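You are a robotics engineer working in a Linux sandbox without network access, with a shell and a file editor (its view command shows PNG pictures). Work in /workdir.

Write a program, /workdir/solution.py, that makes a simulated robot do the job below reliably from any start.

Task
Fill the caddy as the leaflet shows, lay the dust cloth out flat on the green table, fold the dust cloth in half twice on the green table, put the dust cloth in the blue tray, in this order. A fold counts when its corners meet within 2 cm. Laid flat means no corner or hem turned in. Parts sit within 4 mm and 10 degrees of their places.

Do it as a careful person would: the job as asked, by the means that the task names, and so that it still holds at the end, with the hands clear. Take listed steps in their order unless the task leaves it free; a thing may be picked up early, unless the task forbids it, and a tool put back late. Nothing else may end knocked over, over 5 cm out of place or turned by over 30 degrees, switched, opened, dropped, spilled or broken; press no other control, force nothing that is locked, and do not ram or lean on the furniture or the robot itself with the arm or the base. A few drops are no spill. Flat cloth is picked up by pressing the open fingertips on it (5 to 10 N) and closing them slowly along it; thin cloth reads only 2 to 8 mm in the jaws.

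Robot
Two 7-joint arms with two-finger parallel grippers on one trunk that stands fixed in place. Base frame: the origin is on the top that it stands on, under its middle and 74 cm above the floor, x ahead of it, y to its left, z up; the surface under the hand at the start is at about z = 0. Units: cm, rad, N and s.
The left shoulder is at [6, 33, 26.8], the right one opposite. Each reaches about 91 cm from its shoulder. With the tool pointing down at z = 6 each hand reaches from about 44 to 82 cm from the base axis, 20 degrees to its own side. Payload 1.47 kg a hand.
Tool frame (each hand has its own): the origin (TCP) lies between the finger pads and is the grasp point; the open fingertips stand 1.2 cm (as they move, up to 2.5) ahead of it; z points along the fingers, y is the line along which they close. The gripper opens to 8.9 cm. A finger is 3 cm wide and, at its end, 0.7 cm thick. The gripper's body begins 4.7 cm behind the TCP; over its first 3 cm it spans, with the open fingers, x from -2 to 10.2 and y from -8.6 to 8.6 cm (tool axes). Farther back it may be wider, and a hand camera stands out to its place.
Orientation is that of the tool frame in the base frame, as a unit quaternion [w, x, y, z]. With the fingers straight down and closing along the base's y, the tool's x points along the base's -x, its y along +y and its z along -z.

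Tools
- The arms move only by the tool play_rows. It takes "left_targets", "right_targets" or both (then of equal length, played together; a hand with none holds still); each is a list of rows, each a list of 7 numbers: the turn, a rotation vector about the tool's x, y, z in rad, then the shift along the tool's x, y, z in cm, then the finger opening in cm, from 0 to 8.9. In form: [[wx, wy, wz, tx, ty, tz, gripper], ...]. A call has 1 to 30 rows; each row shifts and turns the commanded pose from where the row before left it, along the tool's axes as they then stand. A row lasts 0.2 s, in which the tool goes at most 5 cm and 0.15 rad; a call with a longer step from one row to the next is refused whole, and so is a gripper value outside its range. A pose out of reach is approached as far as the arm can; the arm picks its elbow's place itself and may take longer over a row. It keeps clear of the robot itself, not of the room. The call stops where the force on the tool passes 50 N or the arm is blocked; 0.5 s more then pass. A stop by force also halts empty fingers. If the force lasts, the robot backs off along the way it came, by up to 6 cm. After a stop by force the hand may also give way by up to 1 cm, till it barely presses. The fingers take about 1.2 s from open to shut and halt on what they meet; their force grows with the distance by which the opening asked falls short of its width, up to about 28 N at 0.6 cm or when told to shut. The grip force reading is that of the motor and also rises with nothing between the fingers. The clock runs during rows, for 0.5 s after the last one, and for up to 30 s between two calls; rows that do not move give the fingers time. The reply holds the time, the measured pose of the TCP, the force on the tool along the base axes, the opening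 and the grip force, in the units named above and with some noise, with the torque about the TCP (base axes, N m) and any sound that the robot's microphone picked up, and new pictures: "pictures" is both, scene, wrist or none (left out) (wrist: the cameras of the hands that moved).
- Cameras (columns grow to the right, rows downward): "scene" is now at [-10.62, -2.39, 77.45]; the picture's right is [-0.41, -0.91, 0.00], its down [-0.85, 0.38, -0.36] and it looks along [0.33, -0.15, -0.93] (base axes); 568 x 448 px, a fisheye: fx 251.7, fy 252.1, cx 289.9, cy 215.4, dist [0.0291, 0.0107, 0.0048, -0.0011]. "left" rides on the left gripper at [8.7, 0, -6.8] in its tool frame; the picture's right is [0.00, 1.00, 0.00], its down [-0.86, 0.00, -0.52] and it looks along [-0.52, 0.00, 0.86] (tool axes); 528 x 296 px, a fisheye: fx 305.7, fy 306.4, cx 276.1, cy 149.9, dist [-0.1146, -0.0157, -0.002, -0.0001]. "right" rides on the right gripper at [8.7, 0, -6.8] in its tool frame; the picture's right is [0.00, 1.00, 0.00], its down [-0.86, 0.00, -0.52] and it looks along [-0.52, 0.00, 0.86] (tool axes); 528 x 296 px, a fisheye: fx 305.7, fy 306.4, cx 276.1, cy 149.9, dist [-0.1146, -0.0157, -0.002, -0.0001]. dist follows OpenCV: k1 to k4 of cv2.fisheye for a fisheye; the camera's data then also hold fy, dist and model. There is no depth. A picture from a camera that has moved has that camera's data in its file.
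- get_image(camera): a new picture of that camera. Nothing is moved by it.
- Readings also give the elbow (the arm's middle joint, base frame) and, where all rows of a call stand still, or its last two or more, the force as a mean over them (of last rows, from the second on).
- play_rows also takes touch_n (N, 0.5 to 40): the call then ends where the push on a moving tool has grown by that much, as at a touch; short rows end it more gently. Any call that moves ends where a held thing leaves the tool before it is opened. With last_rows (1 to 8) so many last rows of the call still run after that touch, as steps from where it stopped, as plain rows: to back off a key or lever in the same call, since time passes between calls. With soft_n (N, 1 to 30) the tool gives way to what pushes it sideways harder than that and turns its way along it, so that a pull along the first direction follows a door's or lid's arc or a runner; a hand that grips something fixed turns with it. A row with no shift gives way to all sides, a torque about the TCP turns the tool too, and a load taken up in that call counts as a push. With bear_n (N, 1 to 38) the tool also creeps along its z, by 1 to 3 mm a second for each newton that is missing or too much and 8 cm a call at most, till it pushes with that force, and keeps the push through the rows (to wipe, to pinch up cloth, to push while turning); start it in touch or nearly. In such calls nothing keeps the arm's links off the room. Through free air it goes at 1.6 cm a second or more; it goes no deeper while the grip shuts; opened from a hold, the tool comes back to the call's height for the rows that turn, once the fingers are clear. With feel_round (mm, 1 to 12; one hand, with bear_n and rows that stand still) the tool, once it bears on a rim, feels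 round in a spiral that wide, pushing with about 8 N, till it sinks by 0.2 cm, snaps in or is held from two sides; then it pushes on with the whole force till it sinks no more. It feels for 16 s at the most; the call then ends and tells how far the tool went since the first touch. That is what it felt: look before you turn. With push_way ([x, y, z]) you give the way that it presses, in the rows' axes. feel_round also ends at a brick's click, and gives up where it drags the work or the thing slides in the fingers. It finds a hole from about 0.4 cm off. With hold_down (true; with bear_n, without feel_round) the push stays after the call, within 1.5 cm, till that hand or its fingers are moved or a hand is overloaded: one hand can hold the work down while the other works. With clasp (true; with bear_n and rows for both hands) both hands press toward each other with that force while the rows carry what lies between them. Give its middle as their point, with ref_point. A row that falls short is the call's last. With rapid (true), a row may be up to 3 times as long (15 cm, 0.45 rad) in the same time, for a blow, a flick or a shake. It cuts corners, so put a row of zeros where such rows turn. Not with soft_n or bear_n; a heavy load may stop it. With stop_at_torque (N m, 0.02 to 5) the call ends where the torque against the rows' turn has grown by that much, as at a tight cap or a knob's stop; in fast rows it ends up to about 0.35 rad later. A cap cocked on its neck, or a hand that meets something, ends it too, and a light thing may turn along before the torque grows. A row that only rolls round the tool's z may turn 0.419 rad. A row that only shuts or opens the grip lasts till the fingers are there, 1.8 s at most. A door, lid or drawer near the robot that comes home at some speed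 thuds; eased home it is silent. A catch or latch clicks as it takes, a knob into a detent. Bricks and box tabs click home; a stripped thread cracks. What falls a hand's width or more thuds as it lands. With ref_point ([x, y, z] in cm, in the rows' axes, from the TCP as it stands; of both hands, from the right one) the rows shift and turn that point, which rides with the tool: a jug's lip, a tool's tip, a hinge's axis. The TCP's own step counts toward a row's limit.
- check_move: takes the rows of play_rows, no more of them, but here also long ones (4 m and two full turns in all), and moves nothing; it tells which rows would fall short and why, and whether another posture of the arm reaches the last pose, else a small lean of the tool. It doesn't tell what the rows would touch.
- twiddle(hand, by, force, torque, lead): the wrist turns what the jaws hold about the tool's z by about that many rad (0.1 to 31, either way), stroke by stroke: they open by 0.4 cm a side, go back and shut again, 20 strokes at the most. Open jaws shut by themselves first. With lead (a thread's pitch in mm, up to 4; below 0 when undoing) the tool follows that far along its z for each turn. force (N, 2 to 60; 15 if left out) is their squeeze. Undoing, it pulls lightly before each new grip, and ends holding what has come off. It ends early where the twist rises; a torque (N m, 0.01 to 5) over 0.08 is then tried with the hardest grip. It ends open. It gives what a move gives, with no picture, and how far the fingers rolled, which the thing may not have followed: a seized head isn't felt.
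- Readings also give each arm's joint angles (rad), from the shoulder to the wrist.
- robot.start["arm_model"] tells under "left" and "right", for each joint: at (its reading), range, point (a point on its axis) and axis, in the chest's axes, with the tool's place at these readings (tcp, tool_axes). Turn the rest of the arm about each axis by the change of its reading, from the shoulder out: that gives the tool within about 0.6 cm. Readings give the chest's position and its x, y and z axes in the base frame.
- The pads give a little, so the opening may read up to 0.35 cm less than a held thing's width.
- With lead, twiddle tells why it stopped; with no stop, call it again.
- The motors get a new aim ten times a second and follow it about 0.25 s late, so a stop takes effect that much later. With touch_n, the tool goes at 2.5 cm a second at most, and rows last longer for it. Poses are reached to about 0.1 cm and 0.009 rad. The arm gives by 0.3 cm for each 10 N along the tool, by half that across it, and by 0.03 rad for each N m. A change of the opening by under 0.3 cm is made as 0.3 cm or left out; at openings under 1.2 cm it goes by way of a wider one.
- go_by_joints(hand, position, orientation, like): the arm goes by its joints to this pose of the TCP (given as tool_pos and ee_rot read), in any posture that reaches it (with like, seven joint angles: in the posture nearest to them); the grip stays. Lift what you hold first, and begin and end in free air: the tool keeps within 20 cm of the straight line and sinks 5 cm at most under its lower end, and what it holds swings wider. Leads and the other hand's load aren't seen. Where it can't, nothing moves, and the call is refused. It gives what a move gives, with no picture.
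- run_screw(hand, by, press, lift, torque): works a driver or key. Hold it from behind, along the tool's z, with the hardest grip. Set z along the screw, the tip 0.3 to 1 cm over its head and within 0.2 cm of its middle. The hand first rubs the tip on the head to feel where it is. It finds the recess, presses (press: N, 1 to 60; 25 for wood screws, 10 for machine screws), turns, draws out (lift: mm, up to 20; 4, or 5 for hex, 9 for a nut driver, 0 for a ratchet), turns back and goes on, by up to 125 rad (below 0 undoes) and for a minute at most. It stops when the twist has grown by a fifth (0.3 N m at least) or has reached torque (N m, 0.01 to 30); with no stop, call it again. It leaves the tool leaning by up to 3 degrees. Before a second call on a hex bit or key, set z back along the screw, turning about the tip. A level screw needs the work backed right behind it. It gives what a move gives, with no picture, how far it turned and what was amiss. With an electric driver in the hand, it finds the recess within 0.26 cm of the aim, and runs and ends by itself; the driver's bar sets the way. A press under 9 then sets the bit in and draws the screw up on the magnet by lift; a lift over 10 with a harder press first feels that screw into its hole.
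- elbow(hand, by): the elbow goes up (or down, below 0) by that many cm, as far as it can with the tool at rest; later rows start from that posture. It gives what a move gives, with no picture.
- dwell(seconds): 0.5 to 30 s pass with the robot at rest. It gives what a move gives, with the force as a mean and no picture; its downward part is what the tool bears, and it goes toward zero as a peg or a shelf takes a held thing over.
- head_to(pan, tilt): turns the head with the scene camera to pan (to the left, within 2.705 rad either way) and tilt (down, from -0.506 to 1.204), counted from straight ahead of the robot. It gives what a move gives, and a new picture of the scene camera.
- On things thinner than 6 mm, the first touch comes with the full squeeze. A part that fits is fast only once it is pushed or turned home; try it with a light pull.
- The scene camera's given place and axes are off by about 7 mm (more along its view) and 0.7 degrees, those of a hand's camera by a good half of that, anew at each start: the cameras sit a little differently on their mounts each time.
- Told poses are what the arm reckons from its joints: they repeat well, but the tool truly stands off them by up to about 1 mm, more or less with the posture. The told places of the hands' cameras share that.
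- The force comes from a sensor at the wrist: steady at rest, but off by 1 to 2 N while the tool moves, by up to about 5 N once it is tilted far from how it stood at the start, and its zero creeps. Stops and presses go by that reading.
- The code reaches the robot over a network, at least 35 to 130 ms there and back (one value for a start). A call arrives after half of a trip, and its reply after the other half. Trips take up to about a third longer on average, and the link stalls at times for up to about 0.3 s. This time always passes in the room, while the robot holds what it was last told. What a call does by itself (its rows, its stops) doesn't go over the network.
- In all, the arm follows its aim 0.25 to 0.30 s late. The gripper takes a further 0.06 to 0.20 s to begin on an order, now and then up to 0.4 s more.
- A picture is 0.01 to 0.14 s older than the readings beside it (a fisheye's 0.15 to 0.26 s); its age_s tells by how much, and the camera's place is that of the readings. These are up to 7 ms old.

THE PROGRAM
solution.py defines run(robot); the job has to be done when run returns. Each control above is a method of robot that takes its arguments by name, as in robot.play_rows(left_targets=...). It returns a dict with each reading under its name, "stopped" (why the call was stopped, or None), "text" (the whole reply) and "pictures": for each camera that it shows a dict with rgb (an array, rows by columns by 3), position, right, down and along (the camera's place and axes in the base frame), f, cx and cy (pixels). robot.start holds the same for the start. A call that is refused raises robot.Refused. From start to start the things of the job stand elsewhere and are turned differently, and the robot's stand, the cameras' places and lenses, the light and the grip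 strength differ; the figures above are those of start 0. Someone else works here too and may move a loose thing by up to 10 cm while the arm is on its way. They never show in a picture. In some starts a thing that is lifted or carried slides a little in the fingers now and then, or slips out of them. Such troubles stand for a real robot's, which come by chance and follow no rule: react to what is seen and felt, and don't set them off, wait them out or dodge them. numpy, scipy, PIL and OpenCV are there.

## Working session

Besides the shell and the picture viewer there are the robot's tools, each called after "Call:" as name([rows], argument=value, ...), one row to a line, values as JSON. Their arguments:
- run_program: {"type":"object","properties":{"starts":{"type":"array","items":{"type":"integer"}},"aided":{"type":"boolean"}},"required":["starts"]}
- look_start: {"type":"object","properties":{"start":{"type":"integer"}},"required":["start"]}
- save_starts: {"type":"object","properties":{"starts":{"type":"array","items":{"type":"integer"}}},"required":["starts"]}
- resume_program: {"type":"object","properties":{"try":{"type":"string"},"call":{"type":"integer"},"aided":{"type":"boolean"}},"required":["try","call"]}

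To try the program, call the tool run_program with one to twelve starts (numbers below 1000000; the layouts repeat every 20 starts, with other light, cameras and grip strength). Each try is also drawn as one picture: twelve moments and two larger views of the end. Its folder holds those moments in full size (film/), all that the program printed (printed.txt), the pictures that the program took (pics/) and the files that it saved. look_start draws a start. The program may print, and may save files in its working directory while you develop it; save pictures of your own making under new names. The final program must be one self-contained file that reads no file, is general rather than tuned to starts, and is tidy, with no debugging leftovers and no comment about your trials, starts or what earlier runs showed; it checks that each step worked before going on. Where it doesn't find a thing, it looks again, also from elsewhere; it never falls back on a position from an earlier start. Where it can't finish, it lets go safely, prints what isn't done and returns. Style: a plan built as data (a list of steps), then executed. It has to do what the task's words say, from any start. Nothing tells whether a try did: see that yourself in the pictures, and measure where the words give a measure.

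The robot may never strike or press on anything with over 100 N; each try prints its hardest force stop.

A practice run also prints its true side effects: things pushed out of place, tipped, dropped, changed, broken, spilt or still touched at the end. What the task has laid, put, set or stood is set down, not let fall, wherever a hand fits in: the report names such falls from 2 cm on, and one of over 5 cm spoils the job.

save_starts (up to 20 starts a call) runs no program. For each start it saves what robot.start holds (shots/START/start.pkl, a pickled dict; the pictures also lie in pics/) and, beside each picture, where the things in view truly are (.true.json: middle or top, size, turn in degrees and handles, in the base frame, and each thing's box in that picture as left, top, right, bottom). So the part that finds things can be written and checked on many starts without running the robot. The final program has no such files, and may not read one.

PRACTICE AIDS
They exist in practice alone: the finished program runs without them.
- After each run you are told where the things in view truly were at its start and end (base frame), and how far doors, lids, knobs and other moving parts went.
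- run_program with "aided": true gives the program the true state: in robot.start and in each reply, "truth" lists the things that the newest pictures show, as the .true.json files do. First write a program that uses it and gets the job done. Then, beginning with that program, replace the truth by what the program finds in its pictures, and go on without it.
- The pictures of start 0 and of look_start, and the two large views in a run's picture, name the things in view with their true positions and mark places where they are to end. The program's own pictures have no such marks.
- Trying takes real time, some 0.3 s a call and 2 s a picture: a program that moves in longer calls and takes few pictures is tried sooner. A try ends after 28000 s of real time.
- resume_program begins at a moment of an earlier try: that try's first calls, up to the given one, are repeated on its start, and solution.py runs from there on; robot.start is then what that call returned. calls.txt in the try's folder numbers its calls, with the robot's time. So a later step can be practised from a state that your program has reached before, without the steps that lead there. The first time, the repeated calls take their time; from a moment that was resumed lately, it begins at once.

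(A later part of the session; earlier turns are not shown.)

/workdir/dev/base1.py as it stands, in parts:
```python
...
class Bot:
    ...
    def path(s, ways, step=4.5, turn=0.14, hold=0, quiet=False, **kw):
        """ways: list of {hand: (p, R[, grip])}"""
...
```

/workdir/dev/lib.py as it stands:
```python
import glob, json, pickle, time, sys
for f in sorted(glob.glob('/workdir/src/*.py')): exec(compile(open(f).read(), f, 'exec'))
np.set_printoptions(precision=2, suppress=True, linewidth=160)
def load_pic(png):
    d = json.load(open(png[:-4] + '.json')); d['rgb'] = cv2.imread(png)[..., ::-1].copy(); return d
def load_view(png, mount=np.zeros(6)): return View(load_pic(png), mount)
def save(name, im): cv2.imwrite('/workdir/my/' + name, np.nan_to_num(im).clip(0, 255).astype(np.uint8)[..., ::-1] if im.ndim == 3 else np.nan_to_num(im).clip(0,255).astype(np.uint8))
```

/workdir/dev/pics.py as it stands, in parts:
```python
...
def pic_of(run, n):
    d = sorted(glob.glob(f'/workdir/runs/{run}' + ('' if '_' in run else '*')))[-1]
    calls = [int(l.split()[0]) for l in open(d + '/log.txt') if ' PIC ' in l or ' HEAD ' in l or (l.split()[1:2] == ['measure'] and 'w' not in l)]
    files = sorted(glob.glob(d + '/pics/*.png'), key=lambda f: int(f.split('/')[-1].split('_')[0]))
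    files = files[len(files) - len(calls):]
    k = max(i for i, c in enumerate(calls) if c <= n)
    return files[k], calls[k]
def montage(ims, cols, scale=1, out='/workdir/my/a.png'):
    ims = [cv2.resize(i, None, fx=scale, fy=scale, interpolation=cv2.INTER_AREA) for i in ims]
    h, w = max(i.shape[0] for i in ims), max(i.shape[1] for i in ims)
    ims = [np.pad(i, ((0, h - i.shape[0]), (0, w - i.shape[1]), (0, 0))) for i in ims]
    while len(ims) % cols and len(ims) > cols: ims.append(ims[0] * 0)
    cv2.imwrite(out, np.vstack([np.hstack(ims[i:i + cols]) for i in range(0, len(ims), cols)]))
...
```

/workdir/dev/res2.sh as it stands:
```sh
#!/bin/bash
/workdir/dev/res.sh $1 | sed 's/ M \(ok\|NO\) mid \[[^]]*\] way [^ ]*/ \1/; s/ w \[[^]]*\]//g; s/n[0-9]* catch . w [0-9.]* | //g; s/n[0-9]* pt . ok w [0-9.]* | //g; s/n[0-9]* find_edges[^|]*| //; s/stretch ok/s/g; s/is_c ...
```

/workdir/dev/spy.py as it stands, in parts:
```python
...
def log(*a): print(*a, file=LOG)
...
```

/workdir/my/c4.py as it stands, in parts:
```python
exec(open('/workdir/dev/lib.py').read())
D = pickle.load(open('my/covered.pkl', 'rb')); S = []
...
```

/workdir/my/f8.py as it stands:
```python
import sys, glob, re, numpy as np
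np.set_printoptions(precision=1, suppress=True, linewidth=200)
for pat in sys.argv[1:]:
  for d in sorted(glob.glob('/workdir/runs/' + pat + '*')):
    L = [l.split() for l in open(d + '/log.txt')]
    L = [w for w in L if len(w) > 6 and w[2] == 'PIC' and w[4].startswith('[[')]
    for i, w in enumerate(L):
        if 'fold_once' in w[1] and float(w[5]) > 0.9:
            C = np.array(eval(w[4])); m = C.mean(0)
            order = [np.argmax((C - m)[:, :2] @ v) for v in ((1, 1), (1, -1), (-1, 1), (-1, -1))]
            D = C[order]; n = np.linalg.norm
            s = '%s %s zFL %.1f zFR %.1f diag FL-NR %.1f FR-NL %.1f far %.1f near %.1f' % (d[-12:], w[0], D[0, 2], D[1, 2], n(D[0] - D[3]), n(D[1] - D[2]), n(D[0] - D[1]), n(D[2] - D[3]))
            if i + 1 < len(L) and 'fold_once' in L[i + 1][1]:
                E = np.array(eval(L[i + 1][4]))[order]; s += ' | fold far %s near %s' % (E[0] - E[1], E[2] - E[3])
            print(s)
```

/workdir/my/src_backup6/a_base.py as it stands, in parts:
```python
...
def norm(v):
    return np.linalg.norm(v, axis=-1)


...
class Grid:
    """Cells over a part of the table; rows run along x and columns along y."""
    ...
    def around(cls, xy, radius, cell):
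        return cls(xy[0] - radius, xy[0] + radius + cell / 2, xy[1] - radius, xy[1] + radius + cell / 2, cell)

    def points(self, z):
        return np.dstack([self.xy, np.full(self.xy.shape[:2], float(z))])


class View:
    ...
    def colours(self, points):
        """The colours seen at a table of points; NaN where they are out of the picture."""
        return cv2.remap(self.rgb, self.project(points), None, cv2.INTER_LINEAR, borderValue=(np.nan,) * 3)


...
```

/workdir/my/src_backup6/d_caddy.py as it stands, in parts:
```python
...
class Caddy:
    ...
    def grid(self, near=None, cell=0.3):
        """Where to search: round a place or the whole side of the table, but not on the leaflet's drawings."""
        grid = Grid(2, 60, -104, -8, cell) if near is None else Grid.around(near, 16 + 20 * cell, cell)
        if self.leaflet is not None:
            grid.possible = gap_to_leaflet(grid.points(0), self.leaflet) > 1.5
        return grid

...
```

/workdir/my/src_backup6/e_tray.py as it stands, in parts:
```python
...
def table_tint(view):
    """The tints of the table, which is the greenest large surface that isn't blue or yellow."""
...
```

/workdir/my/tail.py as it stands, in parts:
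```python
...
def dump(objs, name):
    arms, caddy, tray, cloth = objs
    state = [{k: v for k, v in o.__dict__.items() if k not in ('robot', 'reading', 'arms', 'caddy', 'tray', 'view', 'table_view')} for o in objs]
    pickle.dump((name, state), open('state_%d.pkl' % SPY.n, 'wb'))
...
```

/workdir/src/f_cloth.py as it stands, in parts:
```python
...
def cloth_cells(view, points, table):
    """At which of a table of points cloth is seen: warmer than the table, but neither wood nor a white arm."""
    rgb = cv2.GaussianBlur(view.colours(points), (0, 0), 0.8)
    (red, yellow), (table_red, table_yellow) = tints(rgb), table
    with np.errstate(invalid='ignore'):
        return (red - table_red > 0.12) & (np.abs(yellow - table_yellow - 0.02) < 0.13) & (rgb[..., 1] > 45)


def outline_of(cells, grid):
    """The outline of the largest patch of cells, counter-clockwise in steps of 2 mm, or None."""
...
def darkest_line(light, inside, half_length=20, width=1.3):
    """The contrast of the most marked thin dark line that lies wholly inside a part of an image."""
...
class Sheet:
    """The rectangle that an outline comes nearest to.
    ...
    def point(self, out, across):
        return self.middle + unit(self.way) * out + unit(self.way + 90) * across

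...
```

View /workdir/my/a.png

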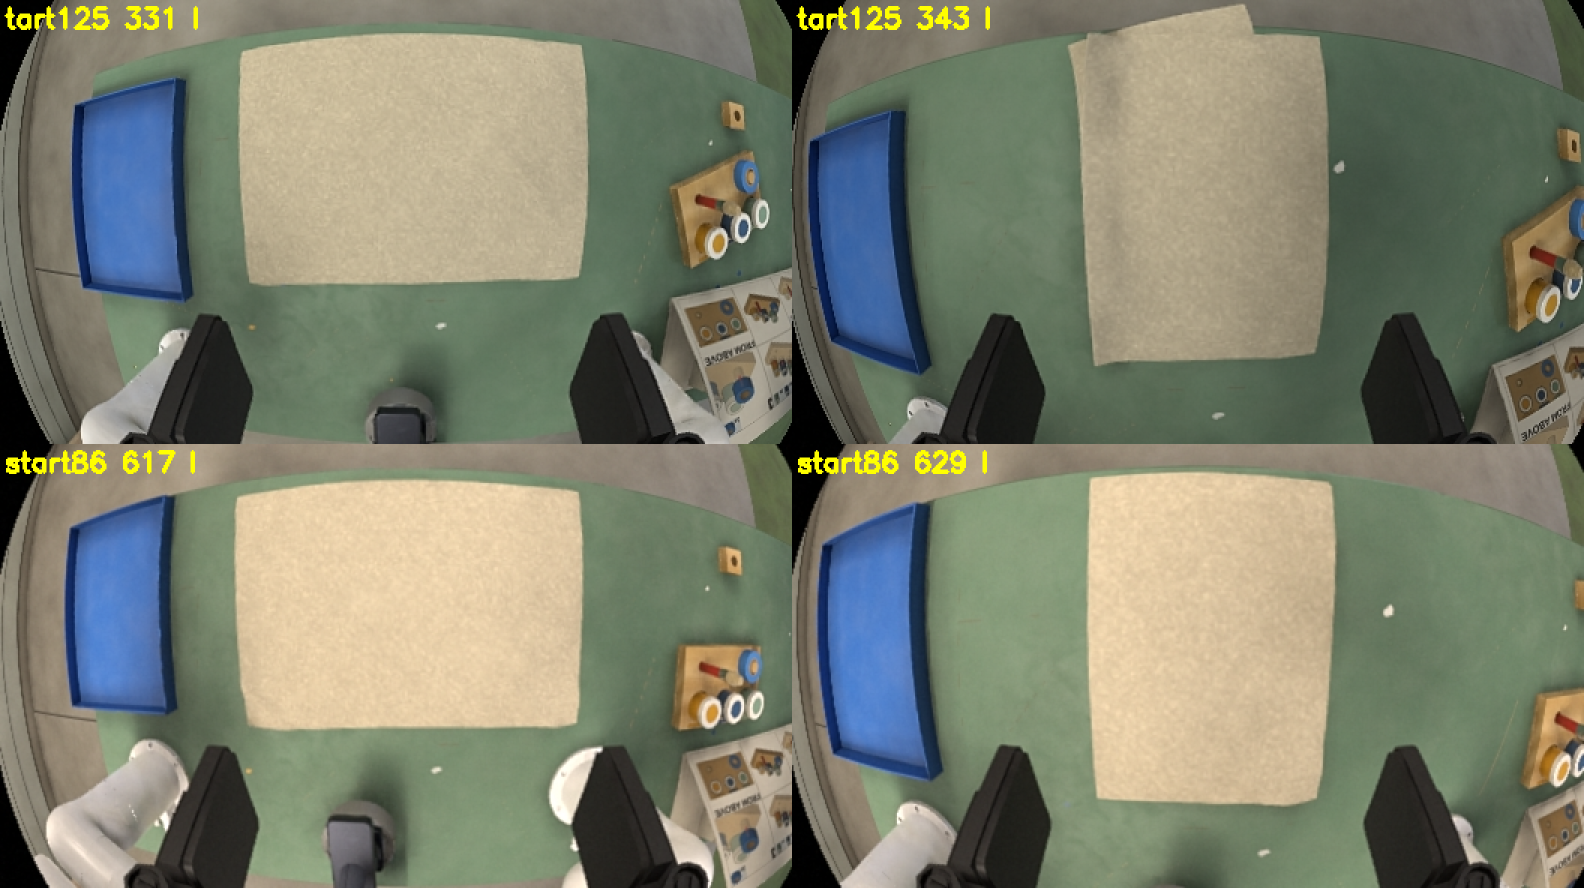

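```bash
cd /workdir; python3 my/f8.py 06 | cut -c1-170; grep -h "measures" runs/067*/res.txt | cut -c1-170
```

```text
/061_start81 264 zFL 0.7 zFR 0.1 diag FL-NR 54.4 FR-NL 54.7 far 44.6 near 44.8 | fold far [ 0.3  0.1 -0.2] near [-0.3 -0.3 -0.2]
/061_start84 248 zFL 0.1 zFR 0.3 diag FL-NR 54.5 FR-NL 54.7 far 44.5 near 45.1 | fold far [ 0.6  0.1 -0.4] near [ 0.3 -0.2 -0.2]
/061_start87 240 zFL 0.1 zFR 0.1 diag FL-NR 54.0 FR-NL 54.1 far 44.2 near 44.2 | fold far [ 0.4  0.2 -0.1] near [-0.3 -0.2 -0.2]
/061_start90 240 zFL 0.1 zFR 0.1 diag FL-NR 54.5 FR-NL 54.3 far 44.8 near 44.5 | fold far [ 0.3  0.4 -0.1] near [ 0.1 -0.3 -0.2]
/061_start96 207 zFL 0.1 zFR 0.2 diag FL-NR 53.5 FR-NL 54.4 far 45.8 near 43.9 | fold far [-0.2 -0.1 -0.3] near [-0.4  0.3 -0.1]
064_start101 218 zFL 0.3 zFR 0.8 diag FL-NR 54.4 FR-NL 54.2 far 44.3 near 44.9 | fold far [ 1.   0.1 -0.7] near [ 0.  -0.3 -0.2]
064_start104 314 zFL 0.1 zFR 0.9 diag FL-NR 54.9 FR-NL 53.5 far 44.4 near 44.5 | fold far [ 1.1 -0.1 -1. ] near [ 0.4  0.5 -0.3]
064_start106 442 zFL 0.7 zFR 0.1 diag FL-NR 54.3 FR-NL 52.2 far 44.5 near 43.0 | fold far [ 0.2  0.3 -0.1] near [1.1 1.7 0.1]
064_start107 437 zFL 0.1 zFR 0.1 diag FL-NR 54.9 FR-NL 53.9 far 44.6 near 44.7 | fold far [ 0.9  0.3 -0.1] near [ 0.4  0.3 -0.6]
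064_start110 166 zFL 0.1 zFR 0.1 diag FL-NR 54.1 FR-NL 54.3 far 44.7 near 44.3 | fold far [ 0.3  0.5 -0.1] near [-0.2 -0.3 -0.2]
064_start116 132 zFL 0.1 zFR 0.1 diag FL-NR 54.0 FR-NL 54.9 far 45.8 near 44.5 | fold far [ 0.3  0.  -0.6] near [-0.3  0.1 -0.1]
066_start104 724 zFL 0.1 zFR 0.1 diag FL-NR 54.1 FR-NL 54.9 far 44.8 near 44.3 | fold far [-0.5  0.2 -0.3] near [-0.8  0.3 -0.3]
066_start112 267 zFL 0.2 zFR 0.1 diag FL-NR 54.5 FR-NL 55.2 far 44.7 near 45.3 | fold far [ 0.1  0.7 -0.1] near [-0.2 -0.2 -0.2]
066_start113 348 zFL 0.3 zFR 1.3 diag FL-NR 55.6 FR-NL 54.1 far 45.2 near 45.0 | fold far [ 0.6 -0.3 -1.4] near [ 0.5  0.2 -0.3]
066_start115 423 zFL 0.1 zFR 0.1 diag FL-NR 54.9 FR-NL 55.1 far 45.7 near 44.6 | fold far [0.7 0.3 0. ] near [ 0.6 -0.8 -0.2]
066_start115 594 zFL 0.1 zFR 0.2 diag FL-NR 53.4 FR-NL 55.2 far 44.5 near 44.4 | fold far [-0.4 -0.1 -0.6] near [-1.2 -0.4 -1.1]
066_start118 411 zFL 0.1 zFR 0.1 diag FL-NR 54.4 FR-NL 54.5 far 44.6 near 44.7 | fold far [ 0.2  0.4 -0.1] near [ 0.1 -0.2 -0.6]
067_start122 270 zFL 0.2 zFR 0.1 diag FL-NR 54.9 FR-NL 55.1 far 45.4 near 45.0 | fold far [ 0.1  0.1 -0.1] near [ 0.1  0.  -0.2]
067_start125 331 zFL 0.1 zFR 0.1 diag FL-NR 54.4 FR-NL 54.9 far 45.1 near 44.6 | fold far [2.9 7.1 0.1] near [3.4 0.7 0. ]
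067_start125 476 zFL 0.3 zFR 0.3 diag FL-NR 54.0 FR-NL 55.5 far 45.1 near 44.5 | fold far [-0.9  0.2 -0.4] near [-1.5  0.2 -0.5]
067_start125 635 zFL 0.1 zFR 0.1 diag FL-NR 54.3 FR-NL 55.0 far 45.0 near 44.5 | fold far [-0.3  0.1 -0.1] near [-0.4  0.  -0.2]
067_start126 283 zFL 0.3 zFR 0.1 diag FL-NR 54.4 FR-NL 55.6 far 45.4 near 44.7 | fold far [-0.4 -0.1 -0.1] near [-0.5 -0.3  0. ]
067_start128 234 zFL 0.1 zFR 0.2 diag FL-NR 54.5 FR-NL 55.1 far 45.2 near 44.6 | fold far [-0.1  0.  -0.2] near [-0.1 -0.2 -0.2]
067_start139 235 zFL 0.8 zFR 0.5 diag FL-NR 54.1 FR-NL 55.1 far 45.0 near 44.5 | fold far [-0.3  0.3 -0.5] near [-0.3 -0.2 -0.2]
/067_start86 617 zFL 0.1 zFR 0.6 diag FL-NR 55.0 FR-NL 53.8 far 45.1 near 44.3 | fold far [ 0.4  0.1 -0.2] near [2.  1.9 0. ]
n200 t366 measures False mid [36.4 -7.2] way 3.7 30.3 x 43.3 flaw 1.1 true sides [30.5, 29.3, 44.1, 44.1, 52.4, 54.1] open 0.95 top 1.7
n234 t455 measures False mid [35.6 -7.4] way 2.2 30.9 x 44.8 flaw 1.0 true sides [31.6, 29.9, 45.5, 43.0, 54.8, 52.9] open 1.0 top 0.6
n267 t540 measures True mid [35.8 -7. ] way 1.0 30.9 x 45.0 flaw 0.4 true sides [31.4, 31.3, 45.4, 45.0, 54.9, 55.1] open 1.0 top 0.6
n270 t542 measures True mid [35.7 -7. ] way 1.1 31.0 x 45.1 flaw 0.4 true sides [31.4, 31.3, 45.4, 45.0, 54.9, 55.1] open 1.0 top 0.6
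n282 t578 measures True mid [36.7 -4.5] way 0.4 31.0 x 22.1 flaw 0.3 true sides [31.5, 31.5, 0.2, 0.2, 31.6, 31.4] open 0.52 top 1.0
n304 t644 measures True mid [42.6 -0.4] way -0.2 15.3 x 22.0 flaw 0.3 true sides [0.7, 0.6, 0.3, 0.2, 0.7, 0.5] open 0.26 top 1.8
n336 t732 measures True mid [32.6 28.6] way 1.4 21.6 x 14.7 flaw 0.5 true sides [0.7, 0.4, 0.2, 0.4, 0.8, 0.4] open 0.26 top 2.6
n295 t547 measures False mid [34.9 -3.9] way 0.3 30.2 x 43.9 flaw 2.3 true sides [27.2, 30.7, 45.6, 40.8, 48.7, 54.9] open 0.96 top 2.0
n328 t631 measures True mid [36.2 -1.9] way 0.2 30.9 x 44.7 flaw 0.6 true sides [31.3, 31.2, 45.1, 44.6, 54.4, 54.9] open 1.0 top 0.4
n331 t633 measures True mid [36.2 -1.8] way 0.4 31.0 x 44.7 flaw 0.6 true sides [31.3, 31.2, 45.1, 44.6, 54.4, 54.9] open 1.0 top 0.4
n343 t671 measures True mid [37.4 -4.1] way 0.8 30.9 x 22.2 flaw 0.6 true sides [31.3, 31.5, 7.7, 3.5, 35.0, 27.9] open 0.52 top 3.2
n440 t887 measures False mid [33.9 -2.8] way 9.6 25.9 x 43.8 flaw 3.4 true sides [30.5, 14.3, 43.0, 45.5, 47.9, 49.9] open 0.8 top 2.6
n473 t971 measures True mid [36.3 -2.2] way -1.3 30.9 x 44.7 flaw 0.7 true sides [31.1, 31.8, 44.5, 45.1, 55.5, 54.0] open 1.0 top 0.8
n476 t973 measures True mid [36.3 -2.3] way -1.2 30.9 x 44.8 flaw 0.7 true sides [31.1, 31.8, 44.5, 45.1, 55.5, 54.0] open 1.0 top 0.8
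n487 t1012 measures False mid [36.8 -3.9] way 0.3 31.4 x 22.2 flaw 1.0 true sides [31.2, 31.8, 1.6, 1.0, 32.7, 30.3] open 0.51 top 1.8
n599 t1237 measures False mid [35.2 -4. ] way 0.4 29.9 x 43.8 flaw 2.5 true sides [26.9, 30.2, 45.2, 40.0, 47.5, 54.6] open 0.95 top 2.0
n632 t1319 measures True mid [36.5 -2. ] way 0.1 30.8 x 44.6 flaw 0.6 true sides [31.4, 31.4, 45.0, 44.5, 54.3, 55.0] open 0.99 top 0.6
n635 t1322 measures True mid [36.5 -1.9] way 0.1 31.0 x 44.7 flaw 0.6 true sides [31.4, 31.4, 45.0, 44.5, 54.3, 55.0] open 0.99 top 0.6
n647 t1361 measures True mid [37.  -4.7] way -0.3 30.9 x 22.1 flaw 0.4 true sides [31.3, 31.4, 0.3, 0.4, 31.0, 31.7] open 0.52 top 0.6
n669 t1424 measures True mid [41.7 -0.8] way -3.9 15.6 x 22.0 flaw 0.4 true sides [1.1, 0.5, 0.3, 0.4, 0.8, 0.7] open 0.26 top 1.9
n704 t1517 measures True mid [32.7 28.7] way -1.3 21.5 x 14.6 flaw 0.7 true sides [0.9, 0.3, 0.2, 0.6, 0.9, 0.4] open 0.25 top 2.6
n247 t451 measures False mid [30.2 -8. ] way 4.5 27.1 x 43.5 flaw 2.7 true sides [30.9, 19.8, 45.5, 43.1, 51.7, 49.6] open 0.85 top 3.2
n280 t531 measures True mid [31.6 -7.4] way -0.2 30.9 x 44.8 flaw 0.6 true sides [31.5, 31.6, 45.4, 44.7, 54.4, 55.6] open 1.0 top 0.8
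n283 t533 measures True mid [31.6 -7.5] way -0.3 30.9 x 44.8 flaw 0.6 true sides [31.5, 31.6, 45.4, 44.7, 54.4, 55.6] open 1.0 top 0.8
n295 t573 measures True mid [31.7 -4.5] way -0.9 31.0 x 22.1 flaw 0.3 true sides [31.3, 31.4, 0.4, 0.6, 30.9, 31.8] open 0.5 top 0.8
n316 t635 measures True mid [36.9 -0.4] way -1.9 15.5 x 22.1 flaw 0.3 true sides [0.9, 0.2, 0.2, 0.6, 0.8, 0.5] open 0.26 top 1.8
n359 t741 measures True mid [32.6 28.9] way -0.5 21.6 x 14.7 flaw 0.6 true sides [0.9, 0.2, 0.2, 0.6, 0.8, 0.4] open 0.26 top 2.5
n197 t350 measures False mid [35.7 -9. ] way 0.1 30.4 x 43.6 flaw 0.9 true sides [29.3, 30.6, 45.4, 43.7, 52.9, 54.4] open 0.96 top 1.9
n231 t438 measures True mid [36.6 -7.9] way 0.1 31.1 x 44.8 flaw 0.5 true sides [31.5, 31.3, 45.2, 44.6, 54.5, 55.1] open 1.0 top 0.5
n234 t440 measures True mid [36.7 -7.8] way 0.1 31.2 x 44.9 flaw 0.5 true sides [31.5, 31.3, 45.2, 44.6, 54.5, 55.1] open 1.0 top 0.5
n245 t476 measures True mid [37.1 -4.1] way 0.8 31.1 x 22.1 flaw 0.4 true sides [31.3, 31.3, 0.2, 0.3, 31.2, 31.4] open 0.52 top 0.8
n267 t541 measures True mid [42.8 -0.4] way 0.7 15.2 x 21.9 flaw 0.4 true sides [0.8, 0.4, 0.1, 0.4, 0.7, 0.5] open 0.26 top 1.7
n299 t630 measures True mid [32.7 28.6] way 1.3 21.5 x 14.5 flaw 0.3 true sides [0.9, 0.5, 0.4, 0.2, 0.6, 0.8] open 0.25 top 2.2
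n198 t354 measures False mid [35.3 -9.5] way 1.4 30.2 x 44.1 flaw 1.6 true sides [30.5, 30.6, 45.5, 42.9, 52.8, 54.7] open 0.97 top 0.9
n232 t435 measures True mid [36.5 -7.9] way -0.3 31.0 x 44.9 flaw 0.7 true sides [31.4, 31.2, 45.0, 44.5, 54.1, 55.1] open 1.0 top 0.8
n235 t437 measures True mid [36.5 -7.8] way -0.2 30.9 x 44.9 flaw 0.7 true sides [31.4, 31.2, 45.0, 44.5, 54.1, 55.1] open 1.0 top 0.8
n245 t474 measures True mid [36.9 -4.8] way -0.3 31.1 x 22.2 flaw 0.4 true sides [31.2, 31.2, 0.7, 0.4, 30.9, 31.5] open 0.52 top 0.6
n266 t537 measures True mid [42.3 -0.5] way -1.2 15.6 x 22.0 flaw 0.4 true sides [1.8, 0.9, 1.0, 0.5, 1.2, 1.4] open 0.26 top 1.9
n298 t625 measures True mid [33.  28.4] way 1.2 21.6 x 15.0 flaw 0.5 true sides [1.7, 0.7, 1.0, 0.5, 1.3, 1.2] open 0.26 top 2.4
n210 t390 measures False mid [ 28.7 -11. ] way 3.4 25.8 x 35.4 flaw 9.0 true sides [30.8, 24.0, 31.2, 41.8, 17.8, 43.7] open 0.58 top 3.8
n364 t705 measures False mid [30.5 -9.8] way 0.8 27.8 x 43.1 flaw 3.3 true sides [26.7, 20.8, 36.7, 45.5, 49.6, 44.7] open 0.85 top 3.0
n397 t792 measures False mid [30.6 -8.2] way -2.6 30.8 x 44.8 flaw 1.5 true sides [29.4, 31.8, 42.6, 45.3, 55.0, 51.9] open 1.0 top 0.7
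n429 t876 measures False mid [30.5 -8.1] way -2.7 30.9 x 44.9 flaw 1.5 true sides [29.2, 31.8, 42.9, 45.2, 55.0, 52.1] open 1.0 top 0.7
n581 t1186 measures False mid [31.1 -5.9] way -1.7 29.9 x 43.1 flaw 1.9 true sides [30.1, 28.2, 42.4, 45.4, 54.2, 51.1] open 0.94 top 1.9
n614 t1273 measures True mid [31.1 -6.9] way 0.4 30.9 x 44.6 flaw 0.5 true sides [30.8, 31.2, 44.3, 45.1, 55.0, 53.8] open 1.0 top 1.0
n617 t1276 measures True mid [31.1 -6.9] way 0.5 30.9 x 44.7 flaw 0.6 true sides [30.8, 31.2, 44.3, 45.1, 55.0, 53.8] open 1.0 top 1.0
n629 t1317 measures True mid [31.8 -4.5] way -0.8 31.1 x 22.0 flaw 0.3 true sides [29.6, 31.1, 2.8, 0.5, 31.5, 29.2] open 0.51 top 0.8
n650 t1382 measures True mid [37.7 -0.3] way 0.3 15.4 x 22.0 flaw 0.4 true sides [1.5, 2.3, 1.9, 0.5, 2.1, 1.4] open 0.25 top 2.3
n684 t1476 measures True mid [32.7 28.7] way 0.6 21.5 x 14.9 flaw 0.5 true sides [0.4, 1.2, 1.1, 0.5, 1.3, 0.5] open 0.26 top 2.6
```

```bash
cd /workdir; for r in 067_start86 067_start139 067_start122 064_start106; do grep free_end runs/$r/log.txt | cut -c1-170; done; python3 dev/pics.py 1.4 2 067s86:644,645 067s139:260,261 067s122:298,299
```

```text
644 attempt>fold_again>free_end>cells>look PIC left [[28.3,-10.4,14.7],[43.6,-10.1,1.5],[44.9,-11.5,0.1],[28.2,-10.5,14.5]] 0.3 14.7
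645 attempt>fold_again>free_end>cells>look PIC right [[28.3,-10.4,14.7],[43.6,-10.1,1.5],[44.9,-11.5,0.1],[28.2,-10.5,14.5]] 0.3 14.7
259 attempt>fold_again>free_end>cells>look PIC left [[49.0,-11.4,0.1],[33.2,-10.4,14.7],[33.3,-10.4,14.1],[49.3,-11.4,0.3]] 0.3 14.7
260 attempt>fold_again>free_end>cells>look PIC right [[49.0,-11.4,0.1],[33.2,-10.4,14.7],[33.3,-10.4,14.1],[49.3,-11.4,0.3]] 0.3 14.7
297 attempt>fold_again>free_end>cells>look PIC left [[50.1,-11.5,0.1],[33.2,-11.1,14.3],[33.3,-11.1,14.3],[50.1,-11.4,0.3]] 0.31 14.3
298 attempt>fold_again>free_end>cells>look PIC right [[50.1,-11.5,0.1],[33.2,-11.1,14.3],[33.3,-11.1,14.3],[50.1,-11.4,0.3]] 0.31 14.3
469 attempt>fold_again>free_end>cells>look PIC left [[28.4,-10.6,13.6],[44.6,-9.6,0.3],[45.1,-11.3,0.1],[28.3,-10.6,13.9]] 0.3 14.0
470 attempt>fold_again>free_end>cells>look PIC right [[28.4,-10.6,13.6],[44.6,-9.6,0.3],[45.1,-11.3,0.1],[28.3,-10.6,13.9]] 0.3 14.1
```

View /workdir/my/a.png

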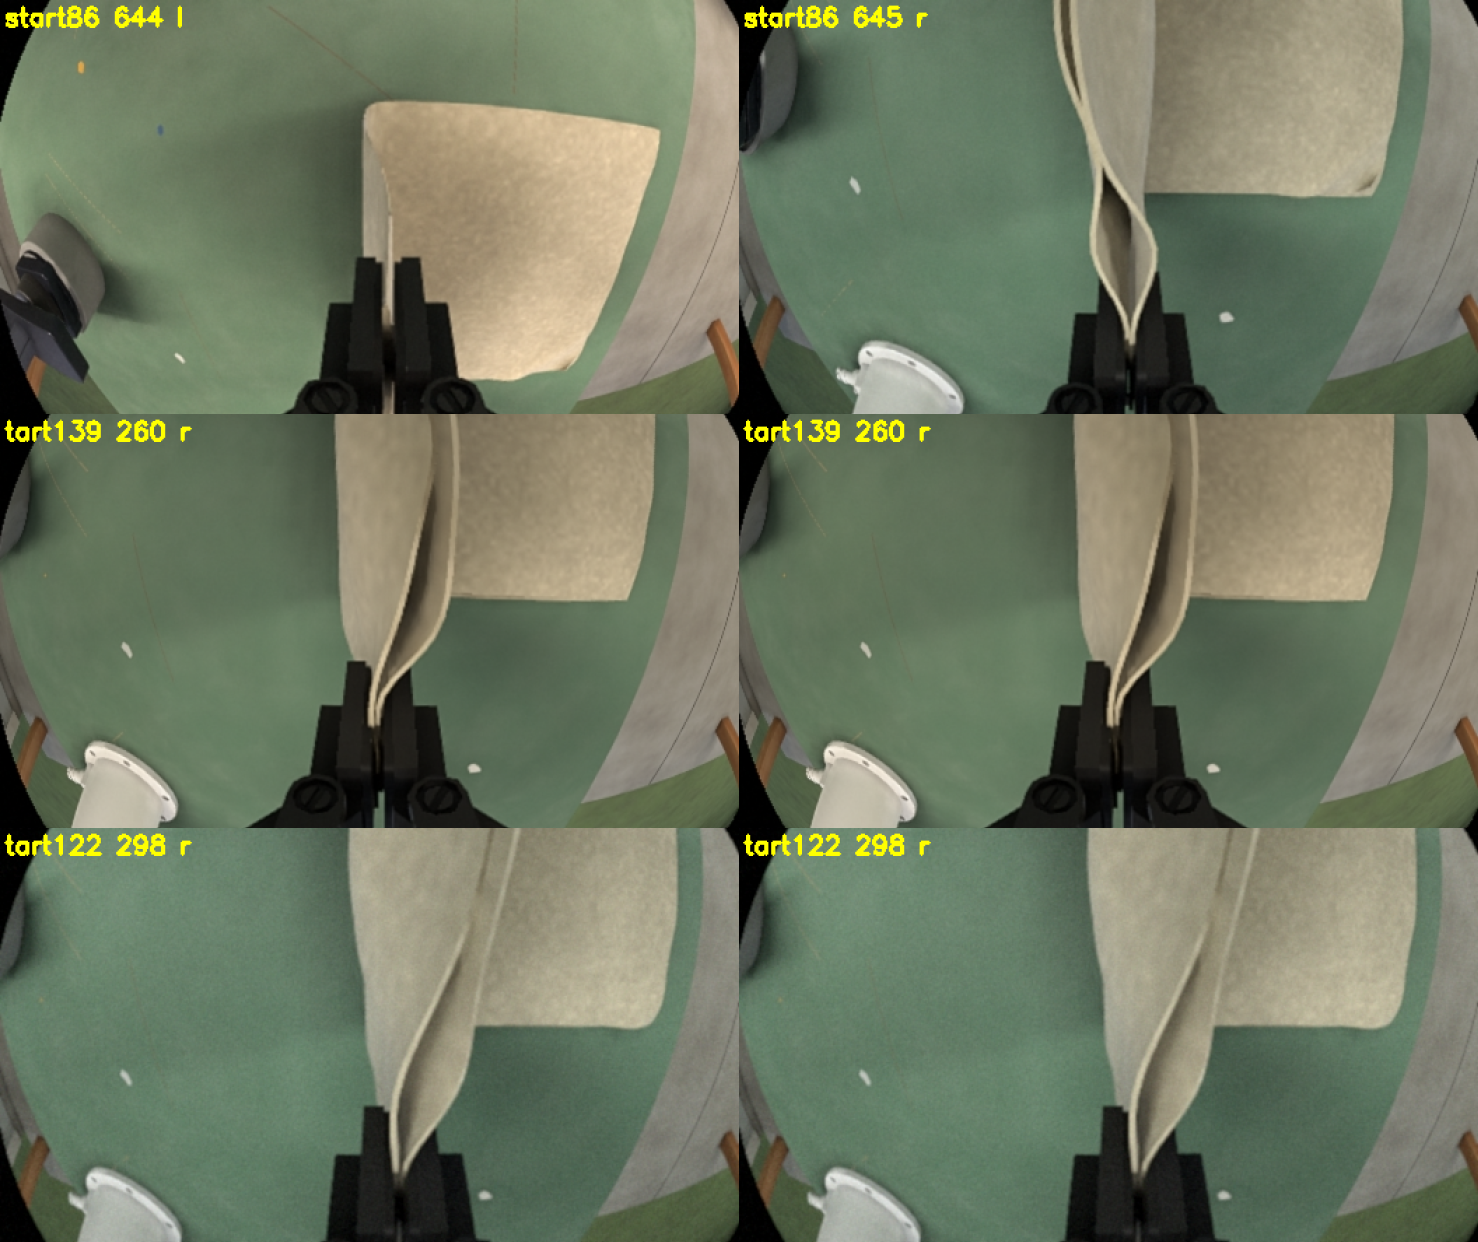

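```bash
cd /workdir; cat > my/g1.py <<'EOF'
exec(open('/workdir/dev/lib.py').read())
import sys; sys.path.insert(0, '/workdir/dev')
from pics import pic_of, montage, label
rows = []
for d in sorted(glob.glob('/workdir/runs/0[3-6]*')):
    try: L = [l.split() for l in open(d + '/log.txt')]
    except FileNotFoundError: continue
    for w in L:
        if len(w) > 6 and 'free_end' in w[1] and w[2] == 'PIC' and w[3] == 'right' and w[4].startswith('[['):
            C = np.array(eval(w[4])); lo = C[np.argsort(C[:, 2])[:2]]
            try: f, c = pic_of(d.split('/')[-1], int(w[0]))
            except Exception as e: continue
            if 'right' not in f: continue
            rows.append((norm(lo[0] - lo[1]), d.split('/')[-1], int(w[0]), lo, f))
rows.sort(key=lambda r: -r[0])
pickle.dump(rows, open('/workdir/my/free.pkl', 'wb'))
print(len(rows))
ims = []
for g, run, n, lo, f in rows[:48]:
    v = load_view(f); grid = Grid.around(lo[0, :2] + (-2, 2), 6, 0.06)
    im = np.nan_to_num(v.colours(grid.points(0.3)))[::-1, ::-1, ::-1].clip(0, 255).astype(np.uint8).copy()
    cv2.putText(im, '%s %.1f' % (run.replace('_start', 's'), g), (3, 14), 0, .45, (0, 255, 255), 1); ims.append(im)
    print('%.1f' % g, run, n, lo.tolist())
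montage(ims, 8)
EOF
python3 my/g1.py | head -30
```

```text
29
2.4 067_start86 645 [[44.9, -11.5, 0.1], [43.6, -10.1, 1.5]]
1.8 064_start106 470 [[45.1, -11.3, 0.1], [44.6, -9.6, 0.3]]
1.4 061_start90 267 [[50.1, -12.1, 0.1], [50.1, -11.8, 1.5]]
1.4 064_start110 193 [[49.8, -11.5, 0.1], [49.8, -11.7, 1.5]]
1.0 058_start40 363 [[49.4, -10.3, 0.1], [50.0, -9.9, 0.8]]
1.0 066_start104 752 [[49.1, -12.4, 0.1], [49.8, -11.7, 0.2]]
1.0 064_start104 342 [[50.4, -11.7, 0.1], [49.8, -11.1, 0.6]]
0.9 061_start87 266 [[49.8, -9.5, 0.1], [49.9, -10.0, 0.9]]
0.9 066_start115 620 [[49.9, -11.4, 0.1], [50.8, -11.3, 0.2]]
0.8 064_start101 246 [[50.3, -10.8, 0.1], [49.9, -11.5, 0.1]]
0.8 058_start33 315 [[49.8, -12.1, 0.1], [49.1, -11.8, 0.3]]
0.7 064_start107 465 [[50.4, -11.8, 0.1], [49.8, -11.4, 0.3]]
0.7 058_start49 394 [[50.0, -11.3, 0.1], [50.6, -10.9, 0.2]]
0.7 061_start81 290 [[48.9, -12.5, 0.1], [49.4, -12.6, 0.6]]
0.7 061_start96 233 [[49.6, -12.0, 0.8], [50.1, -11.5, 0.8]]
0.6 054_start25 17 [[51.1, -11.8, 0.1], [51.5, -12.3, 0.2]]
0.6 066_start118 437 [[49.8, -12.2, 0.1], [50.1, -11.7, 0.3]]
0.6 066_start113 375 [[50.2, -11.6, 0.1], [49.8, -11.2, 0.3]]
0.6 058_start33 608 [[49.1, -12.4, 0.1], [49.4, -12.4, 0.6]]
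0.5 067_start126 311 [[44.1, -11.3, 0.1], [44.4, -11.7, 0.2]]
0.4 058_start42 351 [[48.6, -13.6, 0.1], [49.0, -13.6, 0.3]]
0.4 067_start128 261 [[50.3, -11.1, 0.1], [50.4, -11.4, 0.3]]
0.4 058_start76 290 [[49.8, -12.6, 0.1], [49.8, -12.3, 0.3]]
0.4 067_start125 663 [[48.5, -12.3, 0.2], [48.8, -12.3, 0.4]]
0.4 067_start139 260 [[49.0, -11.4, 0.1], [49.3, -11.4, 0.3]]
0.3 066_start112 293 [[49.7, -11.7, 0.1], [49.9, -11.8, 0.3]]
0.2 061_start84 274 [[50.0, -12.0, 0.1], [49.9, -11.9, 0.3]]
0.2 064_start116 160 [[50.0, -11.1, 0.5], [49.9, -11.2, 0.7]]
0.2 067_start122 298 [[50.1, -11.5, 0.1], [50.1, -11.4, 0.3]]
```

View /workdir/my/a.png

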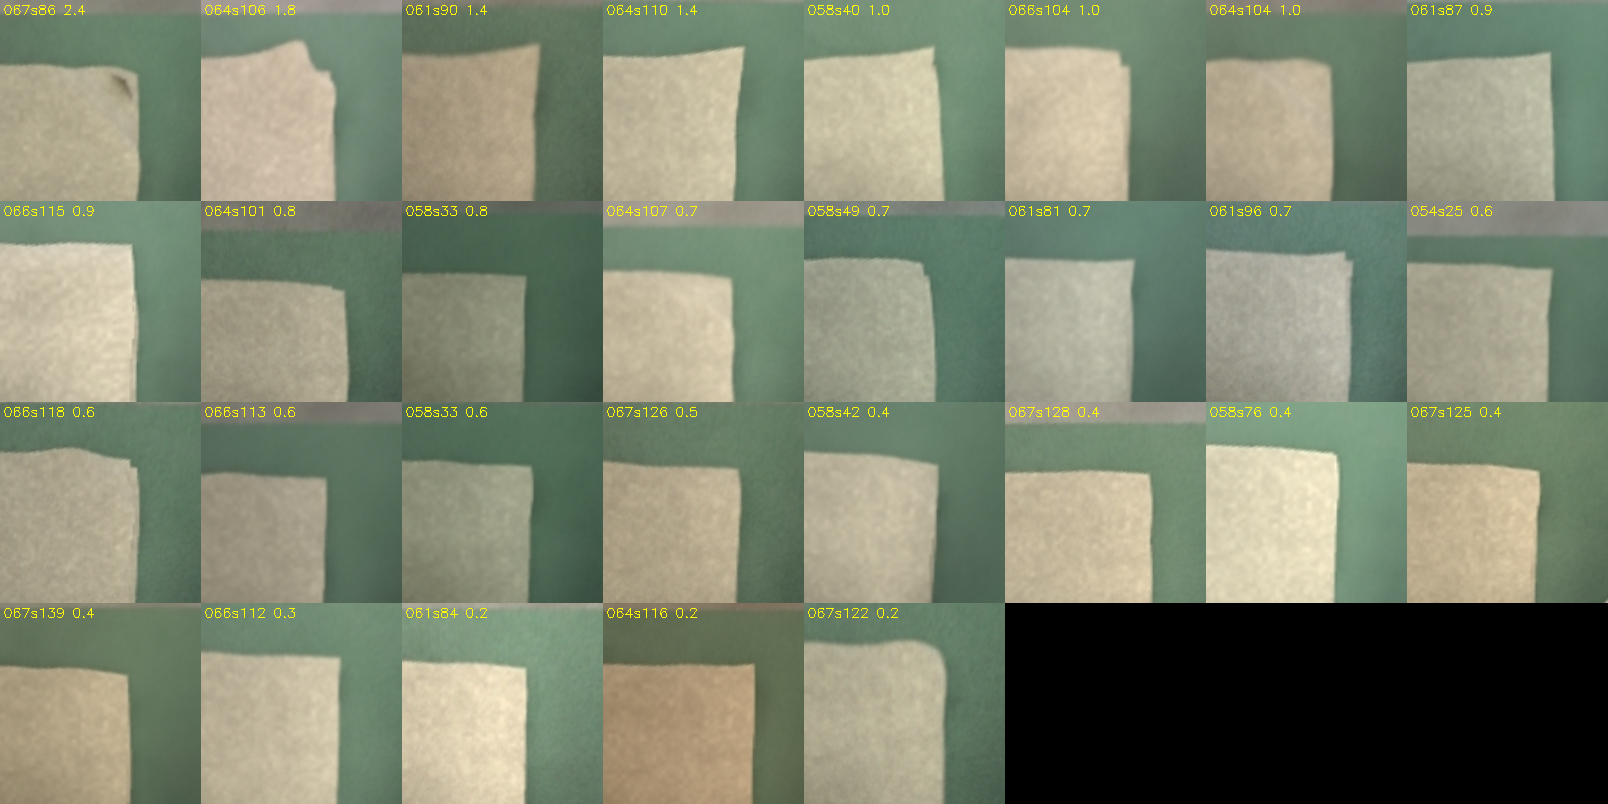

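```bash
cd /workdir; cat > my/g2.py <<'EOF'
exec(open('/workdir/dev/lib.py').read())
rows = pickle.load(open('/workdir/my/free.pkl', 'rb'))
for g, run, n, lo, f in rows:
    v = load_view(f); table = table_tint(v)
    edge = 49 if lo[0, 0] < 46 else 54
    grid = Grid(edge - 11, edge - 0.6, -18, 18, 0.1)
    fl = sorted(glob.glob(f.rsplit('/', 1)[0] + '/*.png'), key=lambda s: int(s.split('/')[-1].split('_')[0])); vl = load_view(fl[fl.index(f) - 1])
    o = outline_of(cloth_cells(v, grid.points(0.3), table) | cloth_cells(vl, grid.points(0.3), table_tint(vl)), grid); s = Sheet(o)
    corner = s.point(s.depth / 2, -s.width / 2)
    grid = Grid.around(corner, 5, 0.1)
    light = np.log(np.nan_to_num(v.colours(grid.points(0.4))[..., 1]) + 6)
    cells = cloth_cells(v, grid.points(0.4), table)
    cells = cv2.morphologyEx((cells & (light > np.median(light[cells]) - 1.1)).astype(np.uint8), cv2.MORPH_CLOSE, np.ones((5, 5)))
    dist = cv2.distanceTransform(cells, cv2.DIST_L2, 3)
    out = [darkest_line(light, (dist > m) & (norm(grid.xy - corner) < 5), h, w) for m, h, w in ((3, 6, 1.3), (4, 6, 1.3), (5, 6, 1.3), (4, 5, 2.0), (10, 20, 1.3))]
    print('%.1f' % g, run, np.round(out, 3), 'flaw %.2f w %.1f' % (s.flaw, s.width))
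EOF
sed -i 's/^np.set_printoptions(precision=2/np.set_printoptions(precision=3/' dev/lib.py; python3 my/g2.py; grep -h measures runs/064_start106/res.txt | tail -5 | cut -c1-160; ls runs/067_start86 runs/067_start86/pics | head -30
```

```text
2.4 067_start86 [0.09  0.088 0.078 0.102 0.006] flaw 0.38 w 22.5
1.8 064_start106 [0.012 0.012 0.012 0.014 0.006] flaw 0.60 w 22.0
1.4 061_start90 [0.012 0.012 0.012 0.016 0.004] flaw 0.71 w 22.8
1.4 064_start110 [0.016 0.016 0.016 0.019 0.005] flaw 0.43 w 22.6
1.0 058_start40 [0.015 0.015 0.015 0.019 0.007] flaw 0.41 w 22.4
1.0 066_start104 [0.01  0.01  0.01  0.012 0.005] flaw 0.74 w 21.8
1.0 064_start104 [0.011 0.011 0.011 0.014 0.004] flaw 1.03 w 21.7
0.9 061_start87 [0.016 0.016 0.016 0.02  0.007] flaw 0.60 w 23.0
0.9 066_start115 [0.014 0.014 0.014 0.016 0.007] flaw 1.06 w 22.2
0.8 064_start101 [0.014 0.014 0.014 0.016 0.005] flaw 0.55 w 22.4
0.8 058_start33 [0.016 0.016 0.016 0.018 0.007] flaw 0.23 w 21.7
0.7 064_start107 [0.013 0.013 0.013 0.017 0.004] flaw 0.58 w 22.0
0.7 058_start49 [0.017 0.017 0.017 0.019 0.009] flaw 0.62 w 21.2
0.7 061_start81 [0.013 0.013 0.013 0.015 0.005] flaw 0.61 w 21.8
0.7 061_start96 [0.018 0.018 0.018 0.02  0.006] flaw 0.29 w 23.0
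0.6 054_start25 [0.014 0.014 0.014 0.016 0.005] flaw 0.35 w 22.4
0.6 066_start118 [0.015 0.013 0.013 0.017 0.007] flaw 0.53 w 22.1
0.6 066_start113 [0.014 0.014 0.014 0.015 0.006] flaw 0.21 w 22.0
0.6 058_start33 [0.013 0.013 0.013 0.017 0.005] flaw 0.64 w 21.7
0.5 067_start126 [0.013 0.013 0.013 0.016 0.006] flaw 0.28 w 21.8
0.4 058_start42 [0.015 0.015 0.015 0.017 0.005] flaw 0.77 w 22.2
0.4 067_start128 [0.017 0.017 0.017 0.02  0.005] flaw 0.58 w 22.7
0.4 058_start76 [0.016 0.016 0.016 0.019 0.007] flaw 1.06 w 22.6
0.4 067_start125 [0.018 0.018 0.018 0.021 0.006] flaw 0.65 w 22.4
0.4 067_start139 [0.014 0.014 0.014 0.018 0.006] flaw 0.33 w 21.4
0.3 066_start112 [0.015 0.015 0.015 0.017 0.004] flaw 0.36 w 22.8
0.2 061_start84 [0.015 0.015 0.015 0.016 0.007] flaw 0.28 w 21.9
0.2 064_start116 [0.015 0.015 0.015 0.02  0.005] flaw 0.38 w 23.2
0.2 067_start122 [0.018 0.018 0.018 0.019 0.006] flaw 1.59 w 22.5
n508 t1078 measures True mid [37.5 -0.1] way 0.6 15.2 x 22.0 flaw 0.5 true sides [0.2, 0.7, 1.1, 0.9, 1.2, 1.0] open 0.25 top 1.7
n537 t1146 measures True mid [37.7 -0. ] way 1.5 15.3 x 22.0 flaw 0.4 true sides [0.2, 0.8, 1.0, 0.9, 1.2, 0.9] open 0.26 top 1.6
n561 t1204 measures True mid [38.2  0.1] way -0.8 15.3 x 22.1 flaw 0.5 true sides [0.2, 1.0, 1.0, 0.8, 1.1, 0.9] open 0.27 top 1.5
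n583 t1256 measures True mid [37.5  0.1] way -1.8 15.3 x 21.9 flaw 0.5 true sides [0.2, 0.8, 1.0, 0.7, 1.1, 0.8] open 0.27 top 1.5
n625 t1359 measures True mid [32.9 28.4] way 1.1 21.6 x 14.9 flaw 0.7 true sides [0.3, 1.0, 1.3, 0.8, 1.4, 1.0] open 0.27 top 1.9
runs/067_start86:
calls.txt
film
film.png
log.txt
pics
printed.txt
res.txt
solution.py
state_0.pkl
state_100.pkl
state_11.pkl
state_132.pkl
state_212.pkl
state_229.pkl
state_26.pkl
state_41.pkl
state_429.pkl
state_446.pkl
state_56.pkl
state_614.pkl
state_629.pkl
state_650.pkl
state_684.pkl
state_698.pkl
state_71.pkl
state_86.pkl
state_87.pkl

runs/067_start86/pics:
```

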